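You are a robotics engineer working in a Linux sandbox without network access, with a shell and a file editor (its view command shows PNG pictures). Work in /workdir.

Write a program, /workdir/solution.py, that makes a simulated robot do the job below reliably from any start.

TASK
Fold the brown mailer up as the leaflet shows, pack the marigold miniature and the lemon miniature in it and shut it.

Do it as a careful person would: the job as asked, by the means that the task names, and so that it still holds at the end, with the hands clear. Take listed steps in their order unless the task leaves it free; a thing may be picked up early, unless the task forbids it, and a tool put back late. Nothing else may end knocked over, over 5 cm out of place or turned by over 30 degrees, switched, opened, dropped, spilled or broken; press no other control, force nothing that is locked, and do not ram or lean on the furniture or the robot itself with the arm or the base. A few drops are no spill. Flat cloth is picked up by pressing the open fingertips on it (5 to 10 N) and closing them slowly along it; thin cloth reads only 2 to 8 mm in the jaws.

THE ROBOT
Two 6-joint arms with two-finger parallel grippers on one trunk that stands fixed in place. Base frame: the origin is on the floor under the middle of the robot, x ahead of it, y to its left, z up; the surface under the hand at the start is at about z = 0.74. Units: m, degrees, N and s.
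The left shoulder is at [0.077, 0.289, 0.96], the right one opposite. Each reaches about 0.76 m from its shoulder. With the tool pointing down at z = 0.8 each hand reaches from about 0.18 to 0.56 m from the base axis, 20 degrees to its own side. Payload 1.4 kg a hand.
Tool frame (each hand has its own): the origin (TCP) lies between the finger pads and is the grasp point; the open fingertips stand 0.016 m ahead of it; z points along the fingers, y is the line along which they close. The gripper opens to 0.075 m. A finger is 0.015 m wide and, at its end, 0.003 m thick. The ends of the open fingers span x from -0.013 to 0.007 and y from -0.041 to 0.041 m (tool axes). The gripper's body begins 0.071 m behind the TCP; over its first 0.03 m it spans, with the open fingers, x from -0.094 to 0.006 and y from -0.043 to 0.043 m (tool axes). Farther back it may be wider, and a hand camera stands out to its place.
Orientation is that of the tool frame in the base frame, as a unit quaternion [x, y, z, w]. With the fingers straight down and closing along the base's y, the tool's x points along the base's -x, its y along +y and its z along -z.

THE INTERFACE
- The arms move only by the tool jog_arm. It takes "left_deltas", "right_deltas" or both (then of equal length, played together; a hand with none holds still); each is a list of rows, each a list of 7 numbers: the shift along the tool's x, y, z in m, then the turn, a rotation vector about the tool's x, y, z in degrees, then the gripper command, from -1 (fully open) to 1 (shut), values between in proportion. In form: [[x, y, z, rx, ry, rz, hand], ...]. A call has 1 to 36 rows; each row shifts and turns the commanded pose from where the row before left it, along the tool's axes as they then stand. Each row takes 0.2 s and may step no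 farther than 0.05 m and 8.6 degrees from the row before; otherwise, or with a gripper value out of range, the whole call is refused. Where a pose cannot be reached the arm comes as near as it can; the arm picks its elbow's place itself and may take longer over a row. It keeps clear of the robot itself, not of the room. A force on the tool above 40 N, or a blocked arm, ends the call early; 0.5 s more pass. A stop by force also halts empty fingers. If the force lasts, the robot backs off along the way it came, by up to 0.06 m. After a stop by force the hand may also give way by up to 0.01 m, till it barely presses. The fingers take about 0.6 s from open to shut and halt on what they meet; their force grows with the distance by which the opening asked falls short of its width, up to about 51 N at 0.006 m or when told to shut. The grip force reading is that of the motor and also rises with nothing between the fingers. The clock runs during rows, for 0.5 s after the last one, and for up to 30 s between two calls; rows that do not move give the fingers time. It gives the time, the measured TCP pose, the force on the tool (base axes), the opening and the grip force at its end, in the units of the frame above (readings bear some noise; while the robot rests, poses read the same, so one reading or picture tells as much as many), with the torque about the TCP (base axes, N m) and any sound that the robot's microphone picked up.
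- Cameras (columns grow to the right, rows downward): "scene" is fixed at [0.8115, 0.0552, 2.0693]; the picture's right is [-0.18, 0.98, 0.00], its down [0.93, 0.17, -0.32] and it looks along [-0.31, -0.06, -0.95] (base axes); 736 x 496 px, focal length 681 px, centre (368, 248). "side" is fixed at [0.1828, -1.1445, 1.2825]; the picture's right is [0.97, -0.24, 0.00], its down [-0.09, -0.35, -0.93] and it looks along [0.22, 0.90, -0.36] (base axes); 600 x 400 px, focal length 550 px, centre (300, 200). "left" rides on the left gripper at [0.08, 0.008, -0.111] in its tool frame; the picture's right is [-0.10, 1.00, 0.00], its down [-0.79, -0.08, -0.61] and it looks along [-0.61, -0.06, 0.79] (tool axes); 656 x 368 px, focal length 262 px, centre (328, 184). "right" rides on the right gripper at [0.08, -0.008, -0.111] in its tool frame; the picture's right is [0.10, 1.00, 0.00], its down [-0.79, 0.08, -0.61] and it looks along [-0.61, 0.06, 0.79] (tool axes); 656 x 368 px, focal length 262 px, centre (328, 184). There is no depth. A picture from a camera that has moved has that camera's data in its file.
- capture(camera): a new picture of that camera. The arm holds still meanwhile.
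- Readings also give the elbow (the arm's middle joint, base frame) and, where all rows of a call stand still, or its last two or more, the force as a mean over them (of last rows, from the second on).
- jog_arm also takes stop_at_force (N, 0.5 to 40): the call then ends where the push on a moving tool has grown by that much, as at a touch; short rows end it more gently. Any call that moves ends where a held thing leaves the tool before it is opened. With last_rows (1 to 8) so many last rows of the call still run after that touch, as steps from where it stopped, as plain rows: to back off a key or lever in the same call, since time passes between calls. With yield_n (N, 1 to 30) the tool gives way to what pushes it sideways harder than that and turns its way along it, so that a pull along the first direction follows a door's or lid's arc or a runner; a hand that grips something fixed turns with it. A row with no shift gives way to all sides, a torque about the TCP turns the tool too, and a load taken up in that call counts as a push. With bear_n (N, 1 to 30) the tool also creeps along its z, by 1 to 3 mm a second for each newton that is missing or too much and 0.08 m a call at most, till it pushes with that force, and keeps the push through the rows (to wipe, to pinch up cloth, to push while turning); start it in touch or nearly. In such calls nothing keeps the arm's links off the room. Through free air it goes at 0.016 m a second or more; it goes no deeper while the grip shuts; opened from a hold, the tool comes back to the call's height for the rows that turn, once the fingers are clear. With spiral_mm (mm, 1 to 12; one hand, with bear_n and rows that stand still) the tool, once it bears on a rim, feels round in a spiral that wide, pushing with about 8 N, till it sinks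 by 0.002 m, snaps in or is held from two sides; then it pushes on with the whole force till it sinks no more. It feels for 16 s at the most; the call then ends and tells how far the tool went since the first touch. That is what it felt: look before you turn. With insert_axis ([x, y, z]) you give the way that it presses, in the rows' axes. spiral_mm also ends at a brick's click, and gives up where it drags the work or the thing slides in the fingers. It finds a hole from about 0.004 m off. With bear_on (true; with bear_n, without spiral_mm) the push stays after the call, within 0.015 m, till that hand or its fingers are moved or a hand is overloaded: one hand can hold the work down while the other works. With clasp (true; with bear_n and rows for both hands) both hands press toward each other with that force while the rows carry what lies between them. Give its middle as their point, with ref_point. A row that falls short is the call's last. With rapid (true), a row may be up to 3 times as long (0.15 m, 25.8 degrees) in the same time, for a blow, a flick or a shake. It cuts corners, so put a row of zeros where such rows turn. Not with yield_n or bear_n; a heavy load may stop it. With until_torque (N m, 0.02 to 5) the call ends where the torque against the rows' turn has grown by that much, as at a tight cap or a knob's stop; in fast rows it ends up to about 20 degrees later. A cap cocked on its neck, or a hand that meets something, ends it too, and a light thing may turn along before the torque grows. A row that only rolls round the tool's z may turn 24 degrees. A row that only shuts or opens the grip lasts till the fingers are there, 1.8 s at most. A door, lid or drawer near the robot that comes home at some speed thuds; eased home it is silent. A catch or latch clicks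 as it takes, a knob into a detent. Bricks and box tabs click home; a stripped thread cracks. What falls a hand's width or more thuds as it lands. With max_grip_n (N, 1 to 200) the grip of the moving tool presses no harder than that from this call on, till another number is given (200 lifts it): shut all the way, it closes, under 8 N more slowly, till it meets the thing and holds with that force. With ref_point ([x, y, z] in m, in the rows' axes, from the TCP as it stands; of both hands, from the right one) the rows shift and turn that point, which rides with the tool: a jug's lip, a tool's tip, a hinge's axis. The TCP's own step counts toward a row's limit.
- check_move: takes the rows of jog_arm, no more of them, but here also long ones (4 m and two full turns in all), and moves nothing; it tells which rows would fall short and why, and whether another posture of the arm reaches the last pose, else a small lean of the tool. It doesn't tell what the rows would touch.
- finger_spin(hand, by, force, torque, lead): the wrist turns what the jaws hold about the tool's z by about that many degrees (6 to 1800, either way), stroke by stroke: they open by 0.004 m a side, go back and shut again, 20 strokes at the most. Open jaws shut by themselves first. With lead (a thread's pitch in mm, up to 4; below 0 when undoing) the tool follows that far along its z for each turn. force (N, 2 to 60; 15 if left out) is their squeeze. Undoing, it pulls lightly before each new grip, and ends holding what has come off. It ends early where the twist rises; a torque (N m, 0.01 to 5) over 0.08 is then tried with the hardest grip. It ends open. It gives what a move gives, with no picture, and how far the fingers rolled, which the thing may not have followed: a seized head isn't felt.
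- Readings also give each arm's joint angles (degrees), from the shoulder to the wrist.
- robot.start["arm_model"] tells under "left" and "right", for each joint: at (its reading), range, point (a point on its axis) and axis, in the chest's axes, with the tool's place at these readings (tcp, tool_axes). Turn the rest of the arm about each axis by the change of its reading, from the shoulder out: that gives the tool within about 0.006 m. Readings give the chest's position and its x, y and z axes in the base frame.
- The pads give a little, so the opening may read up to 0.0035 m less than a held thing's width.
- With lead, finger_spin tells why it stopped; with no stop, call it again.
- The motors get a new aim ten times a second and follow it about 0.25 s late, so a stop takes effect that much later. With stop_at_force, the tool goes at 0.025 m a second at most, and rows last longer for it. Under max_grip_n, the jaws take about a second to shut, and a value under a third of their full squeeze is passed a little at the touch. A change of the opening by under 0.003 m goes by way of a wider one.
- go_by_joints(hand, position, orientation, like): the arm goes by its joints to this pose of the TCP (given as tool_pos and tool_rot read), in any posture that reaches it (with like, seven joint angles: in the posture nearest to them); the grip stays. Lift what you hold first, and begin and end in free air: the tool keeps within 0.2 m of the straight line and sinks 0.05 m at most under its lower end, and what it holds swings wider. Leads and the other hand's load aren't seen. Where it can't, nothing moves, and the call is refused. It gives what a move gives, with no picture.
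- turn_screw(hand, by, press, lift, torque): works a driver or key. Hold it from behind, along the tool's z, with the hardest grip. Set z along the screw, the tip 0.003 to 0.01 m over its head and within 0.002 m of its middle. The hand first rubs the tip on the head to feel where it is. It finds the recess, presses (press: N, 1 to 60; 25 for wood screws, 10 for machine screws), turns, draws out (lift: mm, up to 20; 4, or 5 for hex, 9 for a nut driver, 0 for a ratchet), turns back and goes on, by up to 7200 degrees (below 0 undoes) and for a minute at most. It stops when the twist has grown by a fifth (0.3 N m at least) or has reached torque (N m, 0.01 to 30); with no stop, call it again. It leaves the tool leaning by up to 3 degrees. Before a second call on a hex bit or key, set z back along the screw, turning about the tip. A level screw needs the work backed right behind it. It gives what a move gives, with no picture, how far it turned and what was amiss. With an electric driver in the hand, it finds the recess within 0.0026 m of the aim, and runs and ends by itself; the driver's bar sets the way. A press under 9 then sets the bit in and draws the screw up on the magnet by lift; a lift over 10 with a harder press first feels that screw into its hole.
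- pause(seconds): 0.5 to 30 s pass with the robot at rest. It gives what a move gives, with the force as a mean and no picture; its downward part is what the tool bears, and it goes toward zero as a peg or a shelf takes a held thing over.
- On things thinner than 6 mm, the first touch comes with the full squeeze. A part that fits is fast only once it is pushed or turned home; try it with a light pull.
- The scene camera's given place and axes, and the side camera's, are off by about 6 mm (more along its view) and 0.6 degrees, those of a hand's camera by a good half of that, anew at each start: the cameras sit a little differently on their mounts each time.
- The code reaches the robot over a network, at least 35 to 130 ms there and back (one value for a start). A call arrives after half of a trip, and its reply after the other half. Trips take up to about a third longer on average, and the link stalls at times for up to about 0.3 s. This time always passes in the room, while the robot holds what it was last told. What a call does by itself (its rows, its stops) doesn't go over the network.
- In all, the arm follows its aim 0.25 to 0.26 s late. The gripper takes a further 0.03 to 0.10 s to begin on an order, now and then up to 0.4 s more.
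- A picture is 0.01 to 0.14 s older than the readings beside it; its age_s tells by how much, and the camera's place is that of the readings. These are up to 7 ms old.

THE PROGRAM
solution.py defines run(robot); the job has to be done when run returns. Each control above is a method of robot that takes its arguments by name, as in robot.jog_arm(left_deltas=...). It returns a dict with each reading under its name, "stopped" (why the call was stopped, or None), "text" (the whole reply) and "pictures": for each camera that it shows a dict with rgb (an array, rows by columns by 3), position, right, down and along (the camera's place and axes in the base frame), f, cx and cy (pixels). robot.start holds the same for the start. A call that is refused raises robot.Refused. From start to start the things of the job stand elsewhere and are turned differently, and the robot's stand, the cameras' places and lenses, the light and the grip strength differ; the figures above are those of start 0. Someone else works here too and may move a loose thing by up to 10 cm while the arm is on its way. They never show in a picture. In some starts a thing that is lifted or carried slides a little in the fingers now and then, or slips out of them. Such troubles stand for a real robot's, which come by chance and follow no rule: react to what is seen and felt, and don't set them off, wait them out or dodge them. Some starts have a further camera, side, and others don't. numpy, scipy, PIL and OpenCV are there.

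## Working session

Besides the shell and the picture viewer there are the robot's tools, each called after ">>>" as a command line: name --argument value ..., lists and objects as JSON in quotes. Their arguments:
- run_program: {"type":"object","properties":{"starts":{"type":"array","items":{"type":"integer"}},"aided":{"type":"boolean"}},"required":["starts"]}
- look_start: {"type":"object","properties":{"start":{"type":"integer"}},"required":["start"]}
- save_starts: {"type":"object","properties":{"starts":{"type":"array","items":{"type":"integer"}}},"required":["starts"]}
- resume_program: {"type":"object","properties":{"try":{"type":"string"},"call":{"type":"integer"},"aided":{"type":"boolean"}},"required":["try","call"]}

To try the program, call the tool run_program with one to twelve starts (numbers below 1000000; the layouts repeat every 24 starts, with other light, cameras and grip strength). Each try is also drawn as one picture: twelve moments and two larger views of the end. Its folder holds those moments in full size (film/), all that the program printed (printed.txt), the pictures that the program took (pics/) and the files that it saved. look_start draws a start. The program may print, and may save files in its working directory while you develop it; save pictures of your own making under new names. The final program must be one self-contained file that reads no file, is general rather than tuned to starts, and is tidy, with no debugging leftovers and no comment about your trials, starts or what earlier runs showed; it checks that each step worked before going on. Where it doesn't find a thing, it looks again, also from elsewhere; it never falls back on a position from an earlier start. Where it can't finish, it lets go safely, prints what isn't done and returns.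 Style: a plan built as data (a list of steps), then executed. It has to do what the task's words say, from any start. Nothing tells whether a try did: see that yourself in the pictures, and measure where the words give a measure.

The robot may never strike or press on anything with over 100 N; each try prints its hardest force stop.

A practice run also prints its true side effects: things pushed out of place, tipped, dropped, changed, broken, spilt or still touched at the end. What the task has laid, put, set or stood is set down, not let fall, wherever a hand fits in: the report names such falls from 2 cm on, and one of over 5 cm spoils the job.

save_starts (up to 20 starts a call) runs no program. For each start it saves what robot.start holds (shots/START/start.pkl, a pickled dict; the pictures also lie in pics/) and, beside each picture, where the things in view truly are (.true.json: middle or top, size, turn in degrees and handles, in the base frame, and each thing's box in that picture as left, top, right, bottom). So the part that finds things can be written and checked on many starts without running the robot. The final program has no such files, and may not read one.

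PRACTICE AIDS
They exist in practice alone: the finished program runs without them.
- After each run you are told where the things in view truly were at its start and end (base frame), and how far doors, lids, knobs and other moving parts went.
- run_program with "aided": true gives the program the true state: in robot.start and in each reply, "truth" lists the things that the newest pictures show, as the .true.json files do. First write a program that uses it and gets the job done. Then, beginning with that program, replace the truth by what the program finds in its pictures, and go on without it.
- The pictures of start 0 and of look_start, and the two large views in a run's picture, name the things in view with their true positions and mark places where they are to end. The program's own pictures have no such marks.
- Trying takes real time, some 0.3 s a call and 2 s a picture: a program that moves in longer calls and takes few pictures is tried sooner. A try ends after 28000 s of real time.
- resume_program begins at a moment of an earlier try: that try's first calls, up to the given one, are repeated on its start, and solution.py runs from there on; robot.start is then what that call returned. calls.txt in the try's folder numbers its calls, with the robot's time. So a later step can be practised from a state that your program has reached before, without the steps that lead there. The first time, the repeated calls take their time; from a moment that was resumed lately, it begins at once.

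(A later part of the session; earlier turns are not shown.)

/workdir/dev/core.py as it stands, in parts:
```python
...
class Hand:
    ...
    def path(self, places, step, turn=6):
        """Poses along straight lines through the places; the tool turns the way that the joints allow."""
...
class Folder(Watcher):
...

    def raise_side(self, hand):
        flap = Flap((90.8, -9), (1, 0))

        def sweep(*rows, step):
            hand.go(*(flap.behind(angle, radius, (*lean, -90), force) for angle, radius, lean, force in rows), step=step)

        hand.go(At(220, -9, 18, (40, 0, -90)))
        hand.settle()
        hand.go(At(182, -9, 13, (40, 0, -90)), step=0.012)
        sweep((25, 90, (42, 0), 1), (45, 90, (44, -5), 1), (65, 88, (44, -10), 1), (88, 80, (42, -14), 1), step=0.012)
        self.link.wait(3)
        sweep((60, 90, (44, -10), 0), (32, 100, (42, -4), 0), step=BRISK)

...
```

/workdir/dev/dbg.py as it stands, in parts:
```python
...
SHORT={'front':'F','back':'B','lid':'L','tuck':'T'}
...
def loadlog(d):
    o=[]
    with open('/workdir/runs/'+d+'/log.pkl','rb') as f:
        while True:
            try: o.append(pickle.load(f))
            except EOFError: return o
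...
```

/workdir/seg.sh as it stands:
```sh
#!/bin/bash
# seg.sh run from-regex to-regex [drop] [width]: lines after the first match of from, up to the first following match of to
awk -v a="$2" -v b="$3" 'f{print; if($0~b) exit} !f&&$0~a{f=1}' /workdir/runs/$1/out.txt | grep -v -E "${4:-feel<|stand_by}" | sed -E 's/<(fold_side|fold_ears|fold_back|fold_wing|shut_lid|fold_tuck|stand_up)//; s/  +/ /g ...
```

```bash
cd /workdir && grep -E "^==" runs/074_start44/out.txt | cut -c1-120; ./seg.sh 074_start44 "== .*fold_front" "^Trouble" "feel<" 150
```

```text
== [44] 0 calibrate_all  (0.446 -0.124 -118)  m(-303 -201 8 y-105 t0) l(242 172 8 y43 t0) real 136s
== [63] 1 set_aside marigold (0.446 -0.124 -118)  m(-432 -217 8 y-153 t0) l(242 161 8 y42 t0) real 177s
== [64] 2 set_aside lemon (0.446 -0.124 -118)  m(-432 -217 8 y-153 t0) l(242 161 8 y42 t0) real 179s
== [142] 3 fold_back  (0.391 0.011 -176) B=83 L=3 lbe=-4 m(-87 -342 8 y-95 t0) l(-57 430 8 y100 t0) real 513s
== [156] 4 stand_up  (0.418 0.002 -92) F=50 B=73 L=3 m(-358 27 8 y-179 t0) l(414 71 8 y16 t0) real 563s
== [177] 5 fold_front  (0.419 0.002 -92) F=87 B=74 lfe=-6 rfe=-6 m(-358 26 8 y-179 t0) l(414 70 8 y16 t0) real 647s
== [208] 6 fold_ears right (0.421 0.000 -92) F=80 B=73 L=3 lfe=-6 rfe=87 rbe=91 m(-359 24 8 y-179 t0) l(412 68 8 y16 t0)
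== [369] 7 fold_ears left (0.424 0.003 -92) F=79 B=40 L=3 lfe=92 lbe=47 rfe=87 rbe=91 m(-356 21 8 y-179 t0) l(415 65 8 y
== [376] let_go (0.424 0.003 -92) F=79 B=40 L=3 lfe=92 lbe=47 rfe=87 rbe=91 m(-356 21 8 y-179 t0) l(415 65 8 y16 t0) rea
[178 315s] hold_inside<held: L=4 box(-2 -0 -1 t0) l(45 -15 22.3) F(2 -5 2)
[182 321s] hold_down<hold_inside: l(41 -10 3.1) F(3 -1 20)
 look 0.95 err -0.9 -0.6 -0.7 lfe=-6+6
[186 325s] nudge_back: r(101 112 96.0) F(0 13 -2)
[187 328s] nudge_back: B=97 rw=3 r(104 44 99.0) F(0 8 -3)
[188 331s] nudge_back: B=84 r(200 20 91.5) F(2 7 -2)
[189 334s] fold_ear: r(162 84 14.6) F(-0 -10 3)
[190 336s] fold_ear: r(120 85 12.0) F(-0 -6 2)
[191 341s] fold_ear: rbe=104 r(85 22 14.3) F(2 -1 3)
[192 343s] fold_ear: B=72 rbe=157 r(56 41 16.9) F(1 0 -4)
[193 348s] fold_ear wait: 
[194 350s] fold_ear: rbe=91 r(99 26 13.2) F(-1 -2 1)
[195 352s] fold_ear: r(149 14 34.4) F(-1 2 -4)
[196 355s] fold_ear: r(117 -84 11.0) F(2 -1 3)
[197 359s] fold_ear: rfe=103 r(85 -12 18.8) F(1 -4 3)
[198 361s] fold_ear: F=81 rfe=148 r(61 -30 14.9) F(3 -4 3)
[199 365s] fold_ear wait: rfe=151
[200 367s] fold_ear: rfe=87 r(101 -24 12.0) F(-1 3 -5)
[201 368s] fold_ear: r(151 -17 36.3) F(-1 3 -5)
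[202 371s] ease_off<leave_inside: l(38 -7 15.9) F(-0 1 -4)
[203 374s] leave_inside<held: l(170 -25 101.1) F(-2 5 -1)
[204 377s] stand_by<face_mailer: l(210 -29 114.0) F(-1 -6 0) r(210 -13 117.1) F(-1 -6 1)
 look 0.95 err -1.2 -0.2 -0.6 lfe=-6+6
== [208] 6 fold_ears right (0.421 0.000 -92) F=80 B=73 L=3 lfe=-6 rfe=87 rbe=91 m(-359 24 8 y-179 t0) l(412 68 8 y16 t0) real 786s
[209 383s] hold_inside<held: r(44 -12 22.9) F(1 -3 2)
[214 389s] hold_down<hold_inside: box(-3 2 -1 t0) r(43 -8 1.5) F(-2 2 15)
 look 0.95 err -1.6 0.3 -0.4 
[218 393s] nudge_back: box(-2 0 -0 t0) l(103 111 92.5) F(0 13 -2)
[219 396s] nudge_back: B=92 L=9 lw=10 box(-2 0 -0 t0) l(105 48 100.0) F(1 11 -2)
[220 398s] nudge_back: B=84 L=6 lw=2 box(-2 0 -0 t0) l(200 21 91.3) F(2 7 -1)
[221 402s] fold_ear: box(-2 0 -0 t0) l(160 86 18.1) F(1 -1 1)
[222 403s] fold_ear: box(-2 0 -0 t0) l(122 84 11.0) F(1 -4 2)
[223 408s] fold_ear: B=60 lbe=78 box(-2 0 -0 t0) l(86 18 12.2) F(1 1 -0)
[224 411s] fold_ear: B=26 lbe=88 box(-2 0 -0 t0) l(58 39 15.1) F(1 -2 -5)
[225 415s] fold_ear wait: box(-2 0 -0 t0)
[226 418s] fold_ear: B=37 lbe=47 box(-2 0 -0 t0) l(101 25 10.7) F(0 -3 3)
[227 419s] fold_ear: box(-2 0 -0 t0) l(151 10 31.7) F(0 2 -2)
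[228 422s] fold_ear: box(-2 0 -0 t0) l(120 -87 7.2) F(2 -2 1)
[229 427s] fold_ear: lfe=108 box(-2 0 -0 t0) l(84 -15 20.3) F(1 -4 3)
[230 429s] fold_ear: lfe=150 box(-2 0 -0 t0) l(58 -29 17.8) F(1 -5 3)
[231 433s] fold_ear wait: lfe=153 box(-2 0 -0 t0)
[232 435s] fold_ear: lfe=89 box(-2 0 -0 t0) l(98 -22 13.9) F(-1 4 -4)
[233 437s] fold_ear: box(-2 0 -0 t0) l(149 -16 37.5) F(-1 4 -4)
[234 439s] ease_off<leave_inside: box(-2 0 -0 t0) r(39 -3 16.8) F(1 1 -4)
[235 442s] leave_inside<held: L=2 box(-2 0 -0 t0) r(169 -26 101.1) F(-2 5 -1)
[236 444s] stand_by<face_mailer: box(-2 0 -0 t0) l(206 -22 119.1) F(-1 -1 -2) r(211 -20 116.2) F(-1 -3 0)
 look 0.94 err -1.6 0.0 -0.5 
Trouble in trying to fold the left ears in: the left back ear crease stands at 44 degrees
```

```bash
cd /workdir && grep -n -E "rt=-|ro=[3-9] |ri=-" runs/074_start38/out.txt | head -8 | cut -c1-200; grep -n -E "^==" runs/074_start38/out.txt | cut -c1-170; echo; for d in runs/074_start*; do echo "## $d"; grep -E "lift_edge<lift_side: .*[lr][ot]=|stand_by<look|raise_side.*: .*[lr]o=" $d/out.txt | sed -E 's/\[[0-9]+ [0-9]+s\] //; s/<<lambda>//; s/box\(.*//; s/ [lr]\(.*//; s/lift_edge<lift_side/L/; s/stand_by<look/|/; s/raise_side/R/' | tr '\n' ' ' | cut -c1-420; echo; done
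```

```text
265:[327 594s] feel<hold_down: ro=3 rt=-7 l(41 -7 10.4) F(2 -5 3)
266:[328 595s] feel<hold_down: rt=-10 l(41 -7 6.0) F(-2 0 4)
269:   look 0.92 err 1.0 0.7 -0.5 lfe=89-5 ro=5-3 rt=-13+12
280:[344 618s] lift_edge<lift_side: ro=5 rt=6 r(160 3 78.6) F(-1 1 -4)
295:[361 645s] lift_edge<lift_side: ro=5 rt=8 ri=-1 r(161 2 79.9) F(-3 6 -1)
302:[370 660s] raise_side<<lambda>: ro=6 r(93 -13 80.8) F(0 6 -3)
26:== [44] 0 calibrate_all  (0.458 0.091 -115)  m(-334 -110 8 y-176 t0) l(296 93 8 y169 t0) real 143s
27:== [45] 1 set_aside marigold (0.458 0.091 -115)  m(-323 -104 8 y-175 t0) l(305 107 8 y170 t0) real 146s
51:== [72] 2 set_aside lemon (0.458 0.091 -115)  m(-323 -104 8 y-175 t0) l(375 263 8 y-153 t0) real 198s
124:== [165] 3 fold_back  (0.384 0.007 -179) B=83 L=3 m(-128 -417 8 y-112 t0) l(-144 371 8 y-90 t0) real 582s
136:== [179] 4 stand_up  (0.413 -0.007 -90) F=51 B=75 m(-435 87 8 y160 t0) l(353 125 8 y-178 t0) real 633s
153:== [200] 5 fold_front  (0.413 -0.007 -90) F=87 B=73 L=4 lfe=-6 rfe=-6 m(-435 87 8 y160 t0) l(353 125 8 y-178 t0) real 717s
180:== [231] 6 fold_ears right (0.412 -0.006 -90) F=80 B=71 L=3 lfe=-6 rfe=84 rbe=89 m(-434 88 8 y160 t0) l(354 126 8 y-178 t0) real 854s
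207:== [262] 7 fold_ears left (0.413 -0.006 -90) F=79 B=71 L=4 lfe=84 lbe=87 rfe=84 rbe=89 m(-434 87 8 y160 t0) l(354 125 8 y-178 t0) real 984s
262:== [324] 8 fold_side left (0.413 -0.006 -91) F=85 B=86 L=3 lfe=89 lbe=89 lo=90 lt=88 li=92 rfe=84 rbe=88 m(-435 80 8 y161 t0) l(352 131 8 y-177 t0) real 1219s
416:== [503] 9 fold_side right (0.415 -0.006 -90) F=86 B=85 L=5 lfe=89 lbe=89 lo=90 lt=87 li=92 rfe=82 rbe=89 ro=33 rt=50 ri=23 m(-434 85 8 y160 t0) l(354 123 8 y-178 t0)
425:== [510] let_go (0.415 -0.006 -90) F=87 B=86 L=3 lfe=89 lbe=89 lo=90 lt=87 li=92 rfe=82 rbe=89 ro=33 rt=50 ri=23 m(-434 85 8 y160 t0) l(354 123 8 y-178 t0) real 1762s

## runs/074_start25
L: lo=35 lt=16 li=11  L: lo=13 lt=4 li=0  |:   R: lfe=89 lo=84 R: lfe=86 lo=45 |:  L: L=8 ro=4 rt=8  |:   L: ro=-0 rt=11 ri=4  L: ro=4 rt=8 ri=0  |: rt=14  L: ro=-0 rt=13 ri=5  L: ro=5 rt=9 ri=1  |:   R: ro=-0  R: ro=74 rt=24 ri=21  R: ro=40 rt=12 ri=11  |:   

## runs/074_start30
|: lt=-4 L: lo=34 lt=19 li=11 L: lo=13 lt=6 li=0 |:  R: lo=83 lt=12 li=5 R: lo=44 lt=7 li=1 |:  L: rt=3 |: rt=7 L: ro=36 rt=16 ri=10  L: ro=14 rt=6 ri=0  |:   R: rfe=89 ro=84 rt=11 ri=5 R: rfe=85 ro=44 rt=7 ri=1 |:  

## runs/074_start32
L: lo=32 lt=23 li=12 L: lo=12 lt=8 li=0 |:  R: lo=82 R: lo=44 lt=10 li=1 |:  L: ro=34 rt=17 ri=11 L: ro=13 rt=4 ri=0 |:  R: rfe=89 ro=84 R: rfe=84 ro=45 rt=6 |:  

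## runs/074_start34
L: lo=32 lt=21 li=12  L: lo=12 lt=7 li=-0  |:   R: lo=83 R: lo=44 lt=9 |:  L: ro=33 rt=20 ri=12 L: ro=12 rt=6 ri=0 |:  R: rfe=89 ro=83 R: rfe=85 ro=44 rt=8 |:  

## runs/074_start35
L: lo=33 lt=20 li=12 L: lo=12 lt=6 li=0 |:  R: lfe=89 lo=83 R: lfe=84 lo=44 lt=8 li=1 |:  L: ro=29 rt=26 ri=12 L: ro=10 rt=10 ri=-0 |:  R: rfe=88 ro=82 R: rfe=85 ro=43 rt=12 ri=1 |:  

## runs/074_start36
L: lo=34 lt=17 li=11 L: lo=13 lt=4 li=-0 |:  R: lfe=88 lo=82 R: lfe=85 lo=43 |:  L: ro=30 rt=23 ri=13 L: ro=11 rt=8 ri=-0 |:  R: rfe=88 ro=81 rt=16 R: rfe=84 ro=43 rt=10 |:  

## runs/074_start37
L: lo=31 lt=21 li=13  L: lo=11 lt=7 li=-0  |:   R: lo=82 R: lo=43 lt=9 |:  L: ro=34 rt=19 ri=11 L: ro=12 rt=6 ri=0 |:  R: ro=15 rt=8 R: rfe=89 ro=84 rt=12 ri=5 R: rfe=86 ro=44 rt=7 ri=1 |:  

## runs/074_start38
L: lo=35 lt=16 li=11 L: lo=14 lt=4 li=0 |:  R: lfe=89 lo=85 li=5 R: lfe=84 lo=45 li=1 |:  L: ro=0 L: ro=5 rt=6 |: rt=13 L: ro=-0 rt=12 ri=4 L: ro=5 rt=8 ri=-1 |: rt=13 R: ro=-0 R: ro=6 |: rt=11 R: ro=56 rt=33 ri=43 R: ro=28 rt=16 ri=21 |:  

## runs/074_start41
L: lo=31 lt=22 li=13 L: lo=11 lt=8 li=0 |:  R: lfe=88 lo=82 R: lfe=84 lo=43 lt=9 li=1 |:  L: ro=28 rt=28 ri=14 L: ro=10 rt=11 ri=2 |: rt=14 R: ro=14 rt=15 ri=4 R: rfe=88 ro=82 rt=19 R: rfe=84 ro=43 rt=12 |:  

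## runs/074_start42
L: lo=29 lt=27 li=12 L: lo=10 lt=11 li=-0 |: lt=16 R: lfe=88 lo=81 R: lfe=85 lo=43 lt=12 li=1 |:  |: rt=-3  L: rt=-0 L: ro=33 rt=19 ri=12 L: ro=12 rt=6 ri=0 |: rt=3 R: ro=9 rt=14 ri=7 R: L=9 ro=84 R: ro=44 rt=7 ri=1 |: L=11 

## runs/074_start43
L: lo=32 lt=22 li=12 L: lo=11 lt=8 li=-0 |:  R: lo=14 lt=10 R: lfe=88 lo=82 lt=14 li=5 R: lfe=84 lo=43 lt=10 li=1  |:   L: ro=33 rt=18 ri=12 L: ro=13 rt=5 ri=0 |:  R: rfe=88 ro=84 R: rfe=85 ro=44 rt=7 ri=1 |:  

## runs/074_start44
```

```bash
cd /workdir && for d in runs/073_start* runs/074_start*; do grep -B1 -E "lift_edge<lift_side" $d/out.txt | grep -E "lift_edge<lift_side: |feel<lift_edge" | awk -v d=${d##*/} '/feel</{f=$0; k=0; next} {if(f!=""&&k<3){k++; a[k]=$0; if(k==3){print d, f, "|", a[1], "|", a[2], "|", a[3]; f=""}}}' | sed -E 's/\[[0-9]+ [0-9]+s\] //g; s/lift_edge<lift_side: //g; s/feel<lift_edge: //; s/box\([^)]*\)//g; s/  +/ /g; s/_start/:/' | cut -c1-190; done
```

```text
073:0 l(218 0 -1.5) F(2 -5 7) | l(202 1 -0.6) F(11 -6 3) | l(203 1 -1.2) F(7 -5 2) | lo=5 lt=7 l(161 2 79.7) F(-3 6 -2)
073:0 l(218 -0 -1.6) F(1 -3 8) | lo=0 lt=13 li=4 l(205 2 -1.1) F(12 -7 5) | l(205 2 -1.3) F(8 -4 4) | L=10 lo=33 lt=23 li=10 l(162 3 77.1) F(-0 -0 -3)
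073:0 r(218 1 -1.6) F(2 -6 8) | r(202 -0 -1.6) F(11 -3 4) | r(203 0 -1.5) F(3 7 5) | ro=29 rt=27 ri=14 r(163 2 76.9) F(-0 1 -4)
073:1 l(219 0 -1.2) F(0 -4 8) | l(200 2 -0.9) F(12 -7 5) | l(201 1 -1.1) F(7 -5 4) | lo=35 lt=16 li=11 l(163 3 80.4) F(-1 1 -4)
073:1 r(218 -1 -2.8) F(2 -7 8) | r(201 -1 -2.4) F(10 -7 6) | r(202 -1 -2.1) F(4 6 5) | ro=32 rt=23 ri=12 r(162 2 77.4) F(-2 7 -2)
073:16 l(217 1 -1.2) F(-0 -1 7) | l(199 3 -0.9) F(10 -5 4) | l(201 2 -1.1) F(7 -8 4) | lo=32 lt=20 li=12 l(160 3 78.9) F(1 0 -3)
073:16 r(219 0 -1.3) F(2 -5 9) | r(200 1 -0.7) F(11 -7 4) | r(201 1 -0.9) F(2 7 5) | ro=32 rt=22 ri=12 r(162 2 77.9) F(1 -1 -3)
073:2 l(218 1 -0.3) F(-0 0 6) | l(200 3 0.6) F(11 -7 4) | l(201 3 -0.1) F(6 -1 2) | lo=32 lt=22 li=12 l(161 3 79.7) F(-1 3 -2)
073:3 l(218 1 -3.8) F(-1 -0 7) | l(200 1 -3.7) F(9 0 5) | l(201 1 -3.9) F(8 -7 5) | l(159 2 75.0) F(0 1 -3)
073:3 l(218 0 -3.9) F(-1 -2 7) | l(201 0 -3.5) F(8 -3 4) | l(202 1 -3.5) F(8 -7 5) | lo=33 lt=19 li=11 l(162 1 76.1) F(-2 8 -2)
073:3 r(218 1 -2.6) F(-0 -3 9) | r(200 3 -2.3) F(11 -10 5) | r(201 3 -2.1) F(7 -0 4) | ro=29 rt=24 ri=13 r(161 4 75.6) F(0 1 -4)
073:5 l(218 1 -0.3) F(2 -6 6) | l(200 2 0.3) F(12 -4 6) | l(202 1 -0.1) F(3 7 4) | lo=32 lt=20 li=11 l(162 2 79.3) F(-2 3 -3)
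073:5 r(217 1 -0.9) F(0 -1 5) | r(200 0 -0.9) F(9 -4 1) | r(201 0 -1.1) F(9 -8 3) | r(157 3 77.8) F(-1 2 -4)
073:5 r(218 1 -1.3) F(-0 -2 7) | r(201 0 -1.0) F(13 -7 5) | r(202 0 -0.9) F(6 -3 4) | ro=31 rt=22 ri=12 r(163 2 77.8) F(-1 3 -3)
073:7 l(218 1 -2.2) F(1 -3 8) | l(201 2 -1.3) F(11 -8 3) | l(203 3 -1.9) F(8 -9 4) | lo=32 lt=22 li=12 l(163 3 78.0) F(-0 1 -3)
073:7 r(218 -1 -1.6) F(3 -5 8) | r(202 -0 -1.0) F(5 10 2) | r(203 -0 -0.8) F(3 7 1) | ro=4 rt=9 r(160 2 77.2) F(-1 -0 -4)
073:7 r(217 -0 -1.4) F(-3 6 8) | ro=-0 rt=14 ri=5 r(203 1 0.7) F(12 -2 5) | r(204 2 -1.5) F(13 -8 4) | ro=29 rt=29 ri=12 r(160 2 76.5) F(1 -1 -3)
073:9 l(218 1 -3.5) F(2 -2 6) | l(200 1 -3.7) F(11 -8 4) | l(201 1 -3.5) F(4 2 5) | lo=30 lt=24 li=12 l(162 2 75.7) F(-0 3 -4)
073:9 r(218 -0 -1.8) F(-0 -1 4) | r(199 -1 -2.2) F(12 -6 4) | r(201 -1 -2.3) F(7 -7 6) | r(157 2 76.7) F(-2 3 -3)
073:9 r(220 1 -2.3) F(-3 5 8) | r(200 0 -2.3) F(10 -5 4) | r(201 1 -2.0) F(5 -2 4) | ro=31 rt=22 ri=13 r(163 2 76.4) F(-0 3 -2)
074:25 l(218 1 -0.5) F(1 -3 6) | l(200 3 -0.2) F(10 -9 2) | l(201 3 -0.6) F(9 -7 2) | lo=35 lt=16 li=11 l(163 2 79.5) F(1 -0 -3)
074:25 r(219 1 -1.3) F(2 -6 6) | r(201 2 -1.3) F(10 -4 3) | r(202 2 -1.4) F(5 1 5) | L=8 ro=4 rt=8 r(159 4 77.5) F(-1 -0 -3)
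074:25 r(219 0 -1.5) F(-0 0 6) | ro=-0 rt=11 ri=4 r(202 1 -0.5) F(12 -7 5) | r(202 1 -1.4) F(8 -6 2) | ro=4 rt=8 ri=0 r(159 3 77.7) F(0 0 -3)
074:25 r(219 0 -2.0) F(1 -5 10) | ro=-0 rt=13 ri=5 r(206 -0 -0.8) F(11 2 4) | r(207 -0 -0.9) F(11 -7 4) | ro=5 rt=9 ri=1 r(161 2 79.1) F(-2 3 -2)
074:30 l(218 1 -1.6) F(-0 2 6) | l(199 2 -1.5) F(10 1 4) | l(200 2 -1.8) F(8 -5 4) | l(157 3 78.5) F(-0 2 -3)
074:30 l(219 1 -1.9) F(1 -2 8) | l(200 2 -2.0) F(11 -3 5) | l(201 2 -1.8) F(7 -3 4) | lo=34 lt=19 li=11 l(162 2 78.9) F(-0 3 -2)
074:30 r(218 1 -2.1) F(1 -6 9) | r(200 1 -1.6) F(8 -1 5) | r(201 1 -1.5) F(6 -3 4) | rt=3 r(159 4 77.2) F(-1 4 -3)
074:30 r(218 0 -1.8) F(2 -5 9) | r(200 2 -1.4) F(9 3 4) | r(201 2 -1.4) F(7 -3 3) | ro=36 rt=16 ri=10 r(161 3 78.8) F(-1 2 -3)
074:32 l(218 0 -0.7) F(-0 -1 8) | l(200 -0 -0.6) F(8 0 4) | l(200 0 -0.8) F(9 -7 4) | lo=32 lt=23 li=12 l(161 0 79.6) F(-2 7 -1)
074:32 r(218 0 -1.6) F(-2 3 6) | r(201 0 -1.5) F(10 -3 4) | r(202 0 -1.8) F(8 -5 4) | ro=34 rt=17 ri=11 r(163 1 78.5) F(1 2 -2)
074:34 l(219 -0 -0.0) F(-0 -1 6) | l(198 1 -0.0) F(12 -8 4) | l(199 1 -0.1) F(8 -7 4) | lo=32 lt=21 li=12 l(160 2 79.7) F(-0 5 -3)
074:34 r(219 -0 -0.5) F(1 -7 7) | r(200 0 -0.4) F(13 -8 3) | r(201 -0 -0.2) F(5 4 3) | ro=33 rt=20 ri=12 r(163 1 79.2) F(-0 1 -3)
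074:35 l(218 -1 0.1) F(1 -4 8) | l(200 -0 0.5) F(11 -6 3) | l(201 -0 0.4) F(9 -7 2) | lo=33 lt=20 li=12 l(162 3 80.0) F(0 1 -4)
074:35 r(218 -0 -1.5) F(0 1 6) | r(201 -1 -1.4) F(9 -0 4) | r(202 -0 -1.3) F(3 7 4) | ro=29 rt=26 ri=12 r(161 1 76.8) F(1 1 -3)
074:36 l(218 1 -2.9) F(1 -2 5) | l(201 1 -3.4) F(5 3 8) | l(202 1 -3.5) F(7 -4 7) | lo=34 lt=17 li=11 l(164 1 76.8) F(-2 7 -1)
074:36 r(218 -0 -2.7) F(-1 2 7) | r(201 0 -2.8) F(11 -3 3) | r(202 1 -2.9) F(8 -6 4) | ro=30 rt=23 ri=13 r(163 2 75.1) F(1 0 -2)
074:37 l(219 1 -1.4) F(-0 -1 7) | l(199 1 -1.4) F(12 -7 5) | l(201 1 -1.1) F(2 5 5) | lo=31 lt=21 li=13 l(162 1 77.0) F(-0 1 -3)
074:37 r(219 2 -0.4) F(-2 -1 5) | r(200 2 -0.5) F(7 7 4) | r(201 2 -0.7) F(5 -0 4) | ro=34 rt=19 ri=11 r(162 3 79.0) F(-1 2 -2)
074:38 l(218 0 -0.6) F(-2 5 8) | l(200 0 -0.7) F(9 -2 5) | l(202 0 -0.7) F(4 -2 4) | lo=35 lt=16 li=11 l(162 0 79.4) F(0 2 -2)
074:38 r(218 2 -1.5) F(2 -5 7) | r(201 4 -1.0) F(13 -7 5) | r(202 4 -0.7) F(10 -7 2) | ro=5 rt=6 r(160 3 78.6) F(-1 1 -4)
074:38 r(219 1 -1.4) F(-1 -2 9) | ro=-0 rt=12 ri=4 r(205 1 -0.4) F(13 -3 5) | r(206 1 -1.3) F(5 6 6) | ro=5 rt=8 ri=-1 r(161 2 79.9) F(-3 6 -1)
074:41 l(218 2 -1.6) F(1 -6 7) | l(200 1 -1.4) F(9 3 4) | l(202 1 -1.2) F(8 -8 4) | lo=31 lt=22 li=13 l(163 2 77.3) F(-1 2 -3)
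074:41 r(218 1 -3.9) F(2 -4 10) | r(200 2 -3.4) F(9 -0 5) | r(201 1 -3.4) F(7 -0 5) | ro=28 rt=28 ri=14 r(160 5 75.5) F(-2 7 -2)
074:42 l(218 0 -1.7) F(3 -6 7) | l(202 0 -1.3) F(7 1 6) | l(203 -0 -1.4) F(3 6 5) | lo=29 lt=27 li=12 l(163 1 76.6) F(-2 7 -3)
074:42 r(219 -1 -1.0) F(1 -4 9) | r(199 1 -0.8) F(11 -6 3) | r(200 1 -0.8) F(8 -6 4) | r(155 3 77.0) F(-0 1 -2)
074:42 r(220 2 -0.4) F(0 0 5) | rt=-0 r(200 2 -0.6) F(12 -6 4) | r(201 2 -0.6) F(4 -4 3) | ro=33 rt=19 ri=12 r(162 3 78.6) F(0 1 -3)
074:43 l(218 1 -2.3) F(2 -5 6) | l(199 4 -2.5) F(10 -5 5) | l(200 3 -2.3) F(4 1 4) | lo=32 lt=22 li=12 l(160 3 77.3) F(-1 3 -2)
074:43 r(218 -0 -3.4) F(0 -0 5) | r(200 -0 -3.7) F(12 -8 4) | r(200 -0 -3.5) F(6 -1 2) | ro=33 rt=18 ri=12 r(162 1 75.7) F(0 2 -4)
```

```bash
cd /workdir && cat > off/ears.py <<'E'
import sys,glob; sys.path.insert(0,'/workdir/dev')
from dbg import *
for d in sorted(glob.glob('/workdir/runs/07[3-9]_*') if len(sys.argv)<2 else glob.glob('/workdir/runs/%s_*'%sys.argv[1])):
    L=loadlog(d.split('/')[-1]); L=[e for e in L if e['control'] in('jog_arm','pause')]
    i=0;o=[]
    while i<len(L):
        if L[i]['where'].startswith('fold_ear<') and L[i]['control']=='pause' and L[i-4]['where'].startswith('fold_ear<'):
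            t=[L[k]['true'] for k in(i-3,i-2,i,i+1)]
            ear=max((k for k in t[0] if 'ear' in k),key=lambda k:abs(t[2][k]-t[0][k]))
            w='back' if 'back' in ear else 'front'
            if w=='back': o.append('%s %s|%s'%(SHORT[ear],'/'.join('%.0f'%x[w] for x in t),'/'.join('%.0f'%x[ear] for x in t[1:])))
        i+=1
    print(d.split('/')[-1],'  '.join(o[:4]))
E
python off/ears.py; grep -A2 gauge runs/074_start44/out.txt | cut -c1-200; grep -E "feel<" runs/074_start44/out.txt | awk '{print}' | cut -c1-100 | sed -n 1,40p | tail -22
```

```text
073_start0 rbe 84/83/70/70|102/153/89  lbe 85/82/72/72|105/157/91
073_start1 rbe 84/82/68/69|100/150/87  lbe 84/83/69/69|101/149/86
073_start10 
073_start15 rbe 84/82/72/72|101/155/89
073_start16 rbe 83/82/68/69|99/150/87  lbe 84/82/69/69|101/154/89
073_start2 rbe 85/84/71/72|100/152/88  lbe 86/82/73/73|104/155/90
073_start3 rbe 83/81/69/69|100/153/88  lbe 84/82/70/70|99/152/88
073_start5 rbe 84/83/70/70|99/153/88  lbe 84/82/71/71|103/152/88
073_start7 rbe 84/81/71/71|104/152/88  lbe 84/82/71/71|102/155/90
073_start9 rbe 83/81/68/67|100/150/86  lbe 83/81/69/70|101/152/88
074_start25 rbe 84/82/70/71|101/152/88  lbe 85/81/72/72|106/158/92
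074_start30 rbe 83/81/69/69|101/152/88  lbe 84/82/70/70|98/151/87
074_start32 rbe 83/81/69/69|101/154/89  lbe 83/82/70/71|99/152/88
074_start34 rbe 83/81/69/69|101/154/90  lbe 83/82/69/69|99/151/87
074_start35 rbe 83/80/70/68|103/155/90  lbe 84/81/71/71|103/155/90
074_start36 rbe 83/81/68/68|100/151/88  lbe 83/82/70/70|100/153/88
074_start37 rbe 83/81/67/67|100/152/88  lbe 83/82/70/71|100/154/89
074_start38 rbe 84/82/70/70|99/153/89  lbe 84/83/70/70|99/151/87
074_start41 rbe 83/82/68/68|97/153/88  lbe 84/83/70/70|100/151/87
074_start42 rbe 84/83/71/71|99/152/88  lbe 85/82/72/72|104/158/92
074_start43 rbe 82/81/68/69|102/153/88  lbe 83/81/69/69|101/154/89
074_start44 rbe 84/82/72/72|104/157/91  lbe 84/60/26/37|78/86/47
gauge [-6.   4.9 -1. ] -0.7 
 left [ 1.  -0.  -0.2 -4.8  0.7  3.8] [-18.1  13.9   5. ] [1.6 3.6 5.6] [ 0.1  0.1 -0.1] 
 right [-0.9  0.1 -0.2 -0.9 -1.  -0.1] [-9.4  5.5  0.7] [-6.3  1.4  3.7] [ 0.1  0.1 -0. ]
[129 224s] feel<hold_down:  box(1 0 -0 t66) r(2 196 8.1) F(0 -1 3)
[130 225s] feel<hold_down:  box(1 0 -0 t66) r(1 196 3.2) F(1 -0 4)
[131 226s] feel<hold_down:  box(1 0 -0 t66) r(1 196 2.1) F(4 -1 6)
[158 277s] feel<hold_down:  l(163 2 16.0) F(-0 0 2) o75.0
[159 278s] feel<hold_down:  l(167 0 8.6) F(-1 -0 3) o75.0
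[160 279s] feel<hold_down:  l(166 1 6.0) F(1 -5 9) o74.8
[179 316s] feel<hold_down:  box(-2 -0 -1 t0) l(44 -6 16.6) F(2 -5 2)
[180 317s] feel<hold_down:  box(-2 -0 -1 t0) l(41 -9 7.4) F(0 1 3)
[181 318s] feel<hold_down:  l(39 -6 5.9) F(3 -2 11)
[210 383s] feel<hold_down:  r(42 -3 16.8) F(2 -4 3)
[211 384s] feel<hold_down:  r(42 -5 8.6) F(0 1 4)
[212 385s] feel<hold_down:  box(-2 -0 -1 t0) r(41 -5 5.4) F(1 -1 5)
[213 386s] feel<hold_down:  box(-3 2 -1 t0) r(40 -4 4.6) F(4 -6 13)
[258 468s] feel<hold_down:  r(41 -12 16.3) F(2 -5 3)
[259 470s] feel<hold_down:  r(42 -6 8.0) F(3 -4 3)
[260 470s] feel<hold_down:  r(41 -5 5.4) F(0 -2 6)
[299 535s] feel<hold_down:  r(39 -10 17.0) F(3 -4 2)
[300 536s] feel<hold_down:  r(42 -8 8.0) F(-1 -2 4)
[301 537s] feel<hold_down:  box(-2 0 -0 t0) r(41 -7 5.0) F(1 -2 8)
[340 602s] feel<hold_down:  r(40 -11 14.7) F(3 -5 3)
[341 604s] feel<hold_down:  r(42 -6 7.7) F(2 -5 2)
[342 604s] feel<hold_down:  r(41 -6 5.4) F(0 -2 7)
```

```bash
cd /workdir && cp -r src /tmp/src_ctx12 && cp dev/core.py /tmp/core_ctx12.py && cat src/6_pack.py && cat build.py && grep -n "def \|^class \|MU" dev/sim.py | head -60
```

```text
# ---------------------------------------------------------------- the miniatures

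# Each painting: its ground, the band across its foot, and blots given by colour, middle and half axes in mm
Painting = namedtuple("Painting", "ground band blots")
PAINTINGS = {
    "marigold": Painting((220, 208, 135), (63, 115, 168), (
        ((224, 224, 224), (0, -21), (10, 10)), ((211, 97, 48), (0, 16.5), (14, 14)),
        ((110, 49, 30), (0, 16.5), (5.5, 5.5)), ((70, 125, 70), (8, -4), (6, 4)))),
    "lemon": Painting((210, 182, 190), (52, 115, 99), (
        ((215, 215, 215), (0, -17.5), (22, 11)), ((215, 195, 47), (-7, -9), (11, 8.5)),
        ((215, 195, 47), (6, -13.5), (11, 8.5)), ((70, 125, 90), (8, 6), (4, 7)))),
}
MINIATURE = vec(0.052, 0.074, 0.016)


def hues(rgb):
    """Colour in terms that the light shifts but does not scale."""
    r, g, b = np.moveaxis(np.log(rgb), -1, 0)
    return np.stack([1.6 * (r - g), g - b, 0.4 * (r + g)], -1).astype(np.float32)


def painted(painting, yaw, cell):
    """A miniature as seen from above, with a dark margin, and the mask that holds both."""
    steps = np.arange(-round(0.05 / cell), round(0.05 / cell) + 1) * cell * 1000
    x, y = np.moveaxis(np.stack(np.meshgrid(steps, steps, indexing="ij"), -1) @ yawed(yaw)[:2, :2], -1, 0)
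    beyond = np.maximum(abs(x) - 500 * MINIATURE[0], abs(y) - 500 * MINIATURE[1])
    rgb = np.where((y < -16.5)[..., None], painting.band, painting.ground).astype(np.float32)
    for colour, (mx, my), (rx, ry) in painting.blots:
        rgb[np.hypot((x - mx) / rx, (y - my) / ry) < 1] = colour
    rgb[beyond > 0] = 95
    return hues(cv2.GaussianBlur(rgb, (0, 0), 0.003 / cell) + 6), (beyond < 3).astype(np.float32)


def match_painting(view, painting, centre, halves, height, cell, yaws):
    """The best score (1 is perfect), x, y and yaw of a painting on a level patch of a view."""
    xs, ys = (np.arange(c - half - 0.05, c + half + 0.05 + 2 * cell, cell) for c, half in zip(centre, halves))
    pixels = view.pixels(np.stack([*np.meshgrid(xs, ys, indexing="ij"), np.full((len(xs), len(ys)), height)], -1)).astype(np.float32)
    image = hues(cv2.GaussianBlur(cv2.remap(view.smooth, pixels, None, cv2.INTER_LINEAR, borderValue=(90, 90, 90)), (0, 0), 0.0025 / cell))
    found = []
    for yaw in yaws:
        shape, mask = painted(painting, yaw, cell)
        shape = (shape - shape[mask > 0].mean(0)) * mask[..., None]
        sums = [cv2.matchTemplate(np.ascontiguousarray(layer), mask, cv2.TM_CCORR) for layer in (*np.moveaxis(image, -1, 0), (image ** 2).sum(-1))]
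        variance = sums[3] - sum(total ** 2 for total in sums[:3]) / mask.sum()
        scores = (2 * cv2.matchTemplate(image, shape, cv2.TM_CCORR) - variance) / (shape ** 2).sum()
        i, j = np.unravel_index(scores.argmax(), scores.shape)
        found.append((scores.max(), xs[i + len(mask) // 2], ys[j + len(mask) // 2], yaw))
    return max(found)


def find_painting(view, painting, centre=(0.45, 0), halves=(0.25, 0.6), height=TABLE + MINIATURE[2]):
    _, x, y, yaw = match_painting(view, painting, centre, halves, height, 0.003, range(-180, 180, 12))
    return match_painting(view, painting, (x, y), (0.008, 0.008), height, 0.001, np.arange(yaw - 12, yaw + 12.1, 1.5))


GRASP = At(0, -3, 0, (0, -32, -90), 75)
CAMERA_CORNER = vec(0.1, 0, -0.12)
IN_THE_TRAY = 35
OVER_THE_TRAY = At(10, -48, 100, (0, -14, -90), 75)
BESIDE_THE_TRAY = At(170, -30, 100, GRASP.lean, 64)


class Packer(Folder):
    def __init__(self, robot):
        super().__init__(robot)
        self.slots = {}    # for each miniature, the hand whose half of the tray it goes to

    def locate(self, name, camera, enough=0.68, **where):
        score, x, y, yaw = find_painting(self.view(camera), PAINTINGS[name], **where)
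        return Frame(x=x, y=y, yaw=yaw) if score > enough else None

    def search(self, name):
        """Where a miniature lies: by the scene camera, then by all cameras with the arms in two other places."""
        found = self.locate(name, "scene")
        for place in (REST, TUCKED_IN):
            if not found:
                self.rest(place)
                found = next(filter(None, (self.locate(name, camera) for camera in (*self.fixed, "left", "right"))), None)
        if found is not None and self.left.wanted.position[1] < 0.15:
            self.rest()
        return found

    def find(self, name):
        place = self.search(name)
        if not place:
            raise Trouble(f"the {name} miniature is nowhere to be seen")
        return place

    def in_tray(self, place):
        return self.locked and (abs(self.mailer.axes.T @ (place.centre - self.mailer.centre)) < (0.07, 0.036, 1)).all()

    def graspable(self, hand, place):
        """The miniature's frame, turned so that the hand best reaches it from its -v end; None if it cannot."""
        def ease(frame):
            pose = hand.pose_at(GRASP, frame)
            x, y, _ = pose.position + pose.axes @ CAMERA_CORNER
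            room = min(x - 0.22, 0.58 - abs(y), abs(y - self.mailer["y"]) - 0.17 if self.mailer["back"] > 30 else 1)
            return min(hand.margin(pose), hand.margin(hand.pose_at(GRASP._replace(z=60), frame)), 4 + 500 * room)

        best = max((Frame(place, yaw=place["yaw"] + turn) for turn in (0, 180)), key=ease)
        return best if ease(best) > 4 else None

    def slide(self, hand, place, goal):
        """Press a fingertip on a miniature and draw it a little toward a place."""
        start, shift = place.centre + UP * MINIATURE[2], goal.centre - place.centre
        shift *= min(1, 0.07 / np.linalg.norm(shift))
        hand.go(hand.upright(start + 0.05 * UP), hand.upright(start + 0.012 * UP), step=FAST)
        hand.settle()
        hand.go(hand.upright(start), hand.upright(start, -5 * UP), hand.upright(start + shift, 2 * unit(shift) - 5 * UP), step=CREEP)
        hand.go(hand.upright(hand.fingertips), hand.upright(hand.fingertips + 0.05 * UP), step=SLOW)

    def reach_for(self, name, place):
        """Bring a hand over a miniature, till its own camera agrees on where that lies."""
        for _ in range(6):
            hand = self.left if place["y"] > self.mailer["y"] else self.right
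            frame = self.graspable(hand, place)
            if frame:
                hand.go(*(hand.pose_at(GRASP._replace(z=z), frame) for z in (90, 60)), step=FAST)
                hand.settle()
                seen = self.locate(name, hand.name, centre=place.centre, halves=(0.12, 0.12))
                if seen and seen.near(place, 0.015, 10):
                    return hand, Frame(seen, yaw=frame["yaw"] + wrap(seen["yaw"] - place["yaw"]))
            else:
                self.slide(hand, place, Frame(x=0.44, y=hand.sign * 0.36))
                seen = None
            if not seen:
                self.rest()
            place = seen or self.find(name)
        raise Trouble(f"could not get a hand to the {name} miniature")

    def pick(self, name, place):
        """Gives the hand that holds the miniature; its load is its place when the miniature stands on the table."""
        hand, frame = self.reach_for(name, place)
        with hand.working_in(frame):
            hand.go(GRASP._replace(z=28))
            hold = GRASP._replace(z=hand.feel(*GRASP[:2], GRASP.lean, GRASP.gap) + 2)
            hand.go(hold, step=CREEP)
            hand.grip(0, max_grip_n=35)
            hand.load = hold._replace(gap=0)
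            self.carry(hand, dict(z=25), step=SLOW)
        return hand

    def holds_miniature(self, hand):
        return hand.load and abs(hand.opening - 1000 * MINIATURE[0]) < 5

    def carry(self, hand, *places, **options):
        if self.holds_miniature(hand):
            hand.go(*(hand.load._replace(**place) for place in places), carrying=True, **options)
        if not self.holds_miniature(hand):
            raise Slip("the jaws do not hold the miniature")

    def set_down(self, hand, u=0, v=0, floor=0):
        hold = hand.load._replace(u=u, v=v)
        hand.go(hold._replace(z=hand.feel(u, v, hold.lean, level=hold.z + floor)))
        hand.grip(64, max_grip_n=200)
        hand.load = None
        hand.go(hold._replace(v=v - 4, z=30, gap=64), hold._replace(v=v - 14, z=80, gap=64), step=0.012)

    def put_aside(self, hand):
        spots = [(x, hand.sign * y) for y in (0.36, 0.4, 0.44, 0.48) for x in (0.45, 0.49, 0.53)]
        x, y = max(spots, key=lambda spot: min(self.room_at(*spot), 0.12))
        with hand.working_in(Frame(x=x, y=y, yaw=-90)):
            self.carry(hand, dict(z=25))
            self.set_down(hand)
        self.rest()

    def room_at(self, x, y):
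        """How far a place lies from what the blank and the hands will sweep."""
        outline = RIM[::3, :2] / 1000
        frames = [self.mailer.toward(self.sideways if self.mailer["lying"] else HOME, t) for t in np.linspace(0, 1, 8)]
        swept = np.vstack([outline @ frame.axes[:2, :2].T + frame.centre[:2] for frame in frames])
        return min(np.linalg.norm(swept - (x, y), axis=1).min(), abs(y) - 0.2)

    def set_aside(self, name):
        """Move a miniature out of the way if it lies in it."""
        place = self.find(name)
        if self.room_at(place["x"], place["y"]) < 0.08:
            self.put_aside(self.pick(name, place))

    def put_in(self, hand, name):
        taken = [owner for other, owner in self.slots.items() if other != name]
        self.slots[name] = self.other(hand) if hand in taken else hand
        u = IN_THE_TRAY if self.slots[name] is hand else -IN_THE_TRAY
        self.carry(hand, dict(u=190, v=-25, z=30))
        self.look()
        self.carry(hand, dict(u=150, v=-20, z=78), dict(u=u, v=-8, z=78))
        hand.settle()
        self.set_down(hand, u, -4, floor=1.5)

    def seen_in_tray(self, hand, name):
        hand.go(OVER_THE_TRAY)
        seen = self.locate(name, hand.name, enough=0.4, centre=self.mailer.centre, halves=(0.07, 0.1))
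        hand.go(BESIDE_THE_TRAY)
        return seen and self.in_tray(seen)

    def pack(self, name):
        place = self.search(name)
        if place and not self.in_tray(place):
            hand = self.pick(name, place)
            self.put_in(hand, name)
        else:
            hand = self.slots.get(name, self.right)
            hand.go(BESIDE_THE_TRAY)
        if not self.seen_in_tray(hand, name):
            raise Trouble(f"the {name} miniature is not in the tray")
        self.face_mailer("back", "lid")
import glob
open('/workdir/dev/core.py','w').write(''.join(open(f).read() for f in sorted(glob.glob('/workdir/src/[0-9]*.py'))))
4:def mir(P): return [(-u,v) for u,v in P]
5:def flip(P): return [(u,-v) for u,v in P]
6:def rect(u,v0,v1): return [(-u,v0),(u,v0),(u,v1),(-u,v1)]
22:def xml(c,yaw,mu,minis):
24:    def body(n):
29:        return f'<body name="{n}" {at}>{j}<geom name="{n}" type="mesh" mesh="{n}" density="330" friction="{(float(os.environ.get('MU',1.1)) if n in 'TL' else 1.6) if n in STICKY else mu}"/>'+''.join(body(k) for k in PAN if PAN[k][0]==n)+'</body>'
49:class Fake:
51:    def __init__(s,c=(0.41,0.0),yaw=-90,seed=None,ang=None,err=1.0,minis=()):
63:    def q(s,h,p,R):
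65:    def crease(s):
74:    def run(s,T):
83:    def hands_gap(s):
86:    def jog_arm(s,left_deltas=None,right_deltas=None,max_grip_n=None,**kw):
101:    def opening(s,h): return float(sum(s.d.joint(f'{h}f{k}').qpos[0] for k in(1,-1)))
102:    def pause(s,seconds): s.run(seconds); return s.reply()
103:    def capture(s,camera): r=s.reply(); r['pictures']={camera:None}; return r
104:    def reply(s):
114:    def report(s):
116:    def shapes(s):
128:    def shot(s,tag=''): s.snaps.append((tag,s.shapes(),s.d.body('base').xpos.copy()))
129:    def sheet(s,path='/workdir/v/a.jpg',views=((-25,35),),cols=4,size=360,span=0.46,only=None):
```

```bash
cd /workdir && for s in 30 37 41 42; do echo "## $s"; grep -B9 "the jaws do not hold" runs/074_start$s/out.txt | cut -c1-150; python - <<E
import sys; sys.path.insert(0,'/workdir/dev')
from dbg import *
L=loadlog('074_start$s'); last={}
for e in L:
    for k,v in e['things'].items():
        v=np.array(v)
        if k in last and (np.abs(v[:3]-last[k][:3]).max()>0.012) and not e['where'].startswith(('carry','feel<set','set_down')): print('   moved',e['n'],e['where'],k,np.round(1000*(v[:3]-last[k][:3])))
        last[k]=v
E
done; echo; grep -B14 -A3 "^Trouble" runs/074_start25/out.txt | grep -v "feel<" | cut -c1-150
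```

```text
## 30
[392 666s] rest<search:  l(396 -119 217.7) F(-1 -3 -4) r(400 -128 216.7) F(-1 -0 -3)
[394 669s] reach_for<pick:  l(339 -51 59.1) F(1 1 2) o75.0
[396 670s] pick<pack:  l(-0 0 29.3) F(1 0 3) o75.0
[397 671s] feel<pick:  l(-1 2 16.8) F(-0 1 4) o75.0
[398 672s] feel<pick:  l(0 -2 8.5) F(0 -1 4) o75.0
[399 673s] feel<pick:  l(-0 -2 3.6) F(1 0 4) o75.0
[400 674s] feel<pick:  l(-0 -2 2.2) F(2 -1 9) o74.9
[401 674s] pick<pack:  l(-1 -0 5.3) F(-0 -1 -4) o75.0
[402 678s] grip<pick:  l(1 -0 6.0) F(-1 -0 1)
Trouble in trying to pack the marigold miniature: the jaws do not hold the miniature
   moved 396 pick<pack marigold [-29. -29.   0.]
   moved 402 grip<pick marigold [-21.  10.   0.]
   moved 421 slide<reach_for marigold [64. 21.  0.]
   moved 463 slide<reach_for lemon [50. 35.  0.]
## 37
== [375] 9 fold_side right (0.418 0.003 -91) F=86 B=85 L=3 lfe=89 lbe=89 lo=90 lt=87 li=92 rfe=89 rbe=89 ro=90 rt=88 ri=92 m(-435 34 8 y1 t0) l(364 45
[377 638s] rest<search:  l(394 -127 215.0) F(-1 -4 -3) r(405 -116 219.3) F(-1 -3 -3)
[379 640s] reach_for<pick:  l(432 30 57.1) F(-2 0 4) o75.0
[381 642s] pick<pack:  l(-0 0 30.1) F(-0 -3 2) o75.0
[382 643s] feel<pick:  l(-0 1 17.1) F(-0 0 4) o75.0
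[383 644s] feel<pick:  l(-1 1 12.0) F(2 -3 12) o74.8
[384 644s] feel<pick:  l(-2 5 10.5) F(1 -7 17) o75.0
[385 645s] pick<pack:  l(-2 0 10.3) F(3 2 -3) o75.0
[386 649s] grip<pick:  l(-1 -2 9.8) F(2 4 -3)
Trouble in trying to pack the marigold miniature: the jaws do not hold the miniature
   moved 379 reach_for<pick marigold [  7. -12.   0.]
   moved 381 pick<pack marigold [ 26. -46.   0.]
   moved 574 tuck_in<shut_lid marigold [-27. -10. -10.]
   moved 574 tuck_in<shut_lid lemon [-17. -10. -11.]
   moved 599 face_mailer<recover marigold [ -35. -100.    0.]
   moved 599 face_mailer<recover lemon [ -6. -91.   0.]
   moved 600 face_mailer<recover marigold [ 8.  5. 15.]
   moved 600 face_mailer<recover lemon [13.  9. 15.]
   moved 601 grip<face_mailer marigold [ 39.  -1. -15.]
   moved 601 grip<face_mailer lemon [ 53.  13. -15.]
   moved 603 withdraw<let_go marigold [-13. -16.   0.]
   moved 618 face_mailer<recover marigold [-31.  76.   0.]
   moved 618 face_mailer<recover lemon [-32.  74.   0.]
   moved 619 face_mailer<recover lemon [ 7. 18.  0.]
## 41
   look 0.93 err -0.7 -0.4 -0.6 lfe=89-5 rfe=89-5
== [420] 10 pack marigold (0.413 0.002 -91) F=85 B=85 lfe=89 lbe=89 lo=89 lt=88 li=91 rfe=89 rbe=89 ro=90 rt=88 ri=92 m(-33 -6 10 y-180 t0) l(396 114 
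[422 716s] reach_for<pick:  r(389 107 62.4) F(-0 -1 2) o74.9
[424 718s] pick<pack:  r(-1 -2 29.0) F(-0 -1 3) o74.9
[425 719s] feel<pick:  r(-3 -1 15.9) F(-0 -2 3) o74.9
[426 720s] feel<pick:  r(-3 -2 12.4) F(-2 0 11) o74.5
[427 721s] feel<pick:  r(-3 -1 10.9) F(3 -2 16) o74.5
[428 722s] pick<pack:  r(-3 -0 12.7) F(1 -1 1) o74.9
[429 726s] grip<pick:  r(-0 -5 11.6) F(-2 -1 2)
Trouble in trying to pack the lemon miniature: the jaws do not hold the miniature
   moved 424 pick<pack lemon [49. 49.  0.]
## 42
[406 677s] pick<pack:  l(-0 1 28.0) F(-2 -5 3) o75.0
[407 678s] feel<pick:  l(0 2 16.6) F(-0 0 3) o75.0
[408 679s] feel<pick:  l(-0 -1 8.7) F(0 1 3) o75.0
[409 680s] feel<pick:  l(1 -2 3.7) F(-2 -0 4) o75.0
[410 681s] feel<pick:  l(-0 -2 2.1) F(1 -1 6) o75.0
[411 682s] feel<pick:  l(-0 -2 1.6) F(-1 -3 10) o74.9
[412 682s] pick<pack:  l(-1 -1 4.1) F(1 2 -5) o75.0
[413 684s] grip<pick:  l(-2 -3 3.6) F(0 1 1) o51.4
[414 686s] carry<pick:  l(-1 -0 26.0) F(-0 0 -4) o45.4
Trouble in trying to pack the marigold miniature: the jaws do not hold the miniature

[109 185s] fold_back<attempt:  l(7 94 36.8) F(-0 0 3) r(-22 -151 88.1) F(-6 -4 0)
[114 191s] hold_down<fold_back:  l(-3 93 -0.8) F(-3 -0 16)
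   look 0.75 err 0.2 1.7 0.1 
[118 193s] lift_edge<lift_base:  box(0 2 0 t0) r(-24 -127 30.0) F(-5 -4 1)
[123 200s] lift_edge<lift_base:  box(0 2 0 t0) r(-19 -84 1.5) F(-2 -5 6)
[124 203s] lift_edge<lift_base:  box(0 2 0 t0) r(-19 -84 1.4) F(-5 -5 4)
Trouble in trying to fold the back wall: the finger did not meet the flap's edge
[125 204s] grip<withdraw:  box(0 2 0 t0) l(-4 93 -1.7) F(2 -0 15)
[126 207s] withdraw<let_go:  box(0 4 0 t0) l(-5 166 59.7) F(-1 -1 -3)
[127 209s] withdraw<let_go:  box(0 4 0 t0) l(3 263 122.3) F(-0 -0 -2)
[128 210s] grip<withdraw:  box(0 4 0 t0) r(-18 -80 1.0) F(1 -1 5)
[129 213s] withdraw<let_go:  box(0 4 0 t0) r(-17 -71 107.0) F(0 -1 -4)
[130 216s] withdraw<let_go:  box(0 4 0 t0) r(-8 -244 118.5) F(7 -1 -1)
[131 218s] rest<let_go:  box(0 4 0 t0) l(132 387 223.1) F(-4 0 1) r(-78 -395 204.3) F(0 1 -3)
   look 0.68 err -0.2 1.0 0.0 
   look 0.68 err -0.2 1.0 0.0 
[140 225s] fold_back<attempt:  l(-1 109 4.8) F(1 0 2) r(-21 -144 85.7) F(-5 -3 -0)
[144 230s] hold_down<fold_back:  box(1 -16 0 t0) l(1 94 -3.1) F(1 2 29)
   look 0.79 err 0.5 1.0 -0.8 
Trouble in trying to fold the back wall: the mailer has moved
[148 232s] grip<withdraw:  l(-0 111 -4.3) F(1 3 30)
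[149 235s] withdraw<let_go:  box(3 30 -1 t0) l(-3 181 54.8) F(-1 -1 -3)
[150 237s] withdraw<let_go:  box(3 30 -1 t0) l(5 277 118.6) F(-1 -0 -3)
--
[274 452s] crease_front<fold_front:  box(-18 45 12 t0) r(169 -57 100.9) F(0 6 -0)
[275 453s] ease_off<leave_flap:  box(-18 45 12 t0) l(190 10 15.7) F(-1 -0 -4) o75.0
[276 457s] leave_flap<held:  box(-18 45 12 t0) l(195 -34 96.8) F(-2 7 -0)
[277 459s] stand_by<face_mailer:  box(-18 45 12 t0) l(194 -52 109.5) F(-0 5 -2) r(215 -50 117.7) F(-0 3 -2)
   look 0.79 err 0.1 0.7 -0.3 
[282 465s] face_mailer<fold_front:  r(24 -63 92.1) F(2 -4 0) o70.4
[283 467s] face_mailer<fold_front:  r(25 -70 31.6) F(1 -0 2) o70.4
[284 469s] grip<face_mailer: F=85 box(-1 10 -0 t0) r(26 -50 40.6) F(3 -4 14) o1.4
[285 471s] carry_home<face_mailer:  box(6 -70 -11 t0) r(21 -134 41.5) F(-1 7 12) o1.4
[286 472s] carry_home<face_mailer:  box(-3 27 2 t0) r(25 -32 41.4) F(-1 6 17) o1.4
[287 474s] grip<carry_home: F=48 box(-5 33 2 t0) r(21 -54 30.6) F(-1 0 1) o75.0
[288 475s] carry_home<face_mailer:  box(-5 33 2 t0) r(24 -66 78.7) F(-5 5 -2) o75.0
[289 479s] stand_by<carry_home:  box(-5 13 2 t0) l(201 -26 110.0) F(-0 2 -1) r(210 -23 114.8) F(1 7 -0)
   look 0.89 err -1.0 -0.8 0.0 F=49-4
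Trouble in trying to fold the front wall: the front crease stands at 46 degrees
[294 482s] grip<withdraw:  l(199 -33 110.3) F(-0 2 -1)
[295 484s] withdraw<let_go:  l(219 -55 215.8) F(-2 1 -4)
[296 486s] withdraw<let_go:  l(254 -55 214.4) F(-1 -5 -2)
```

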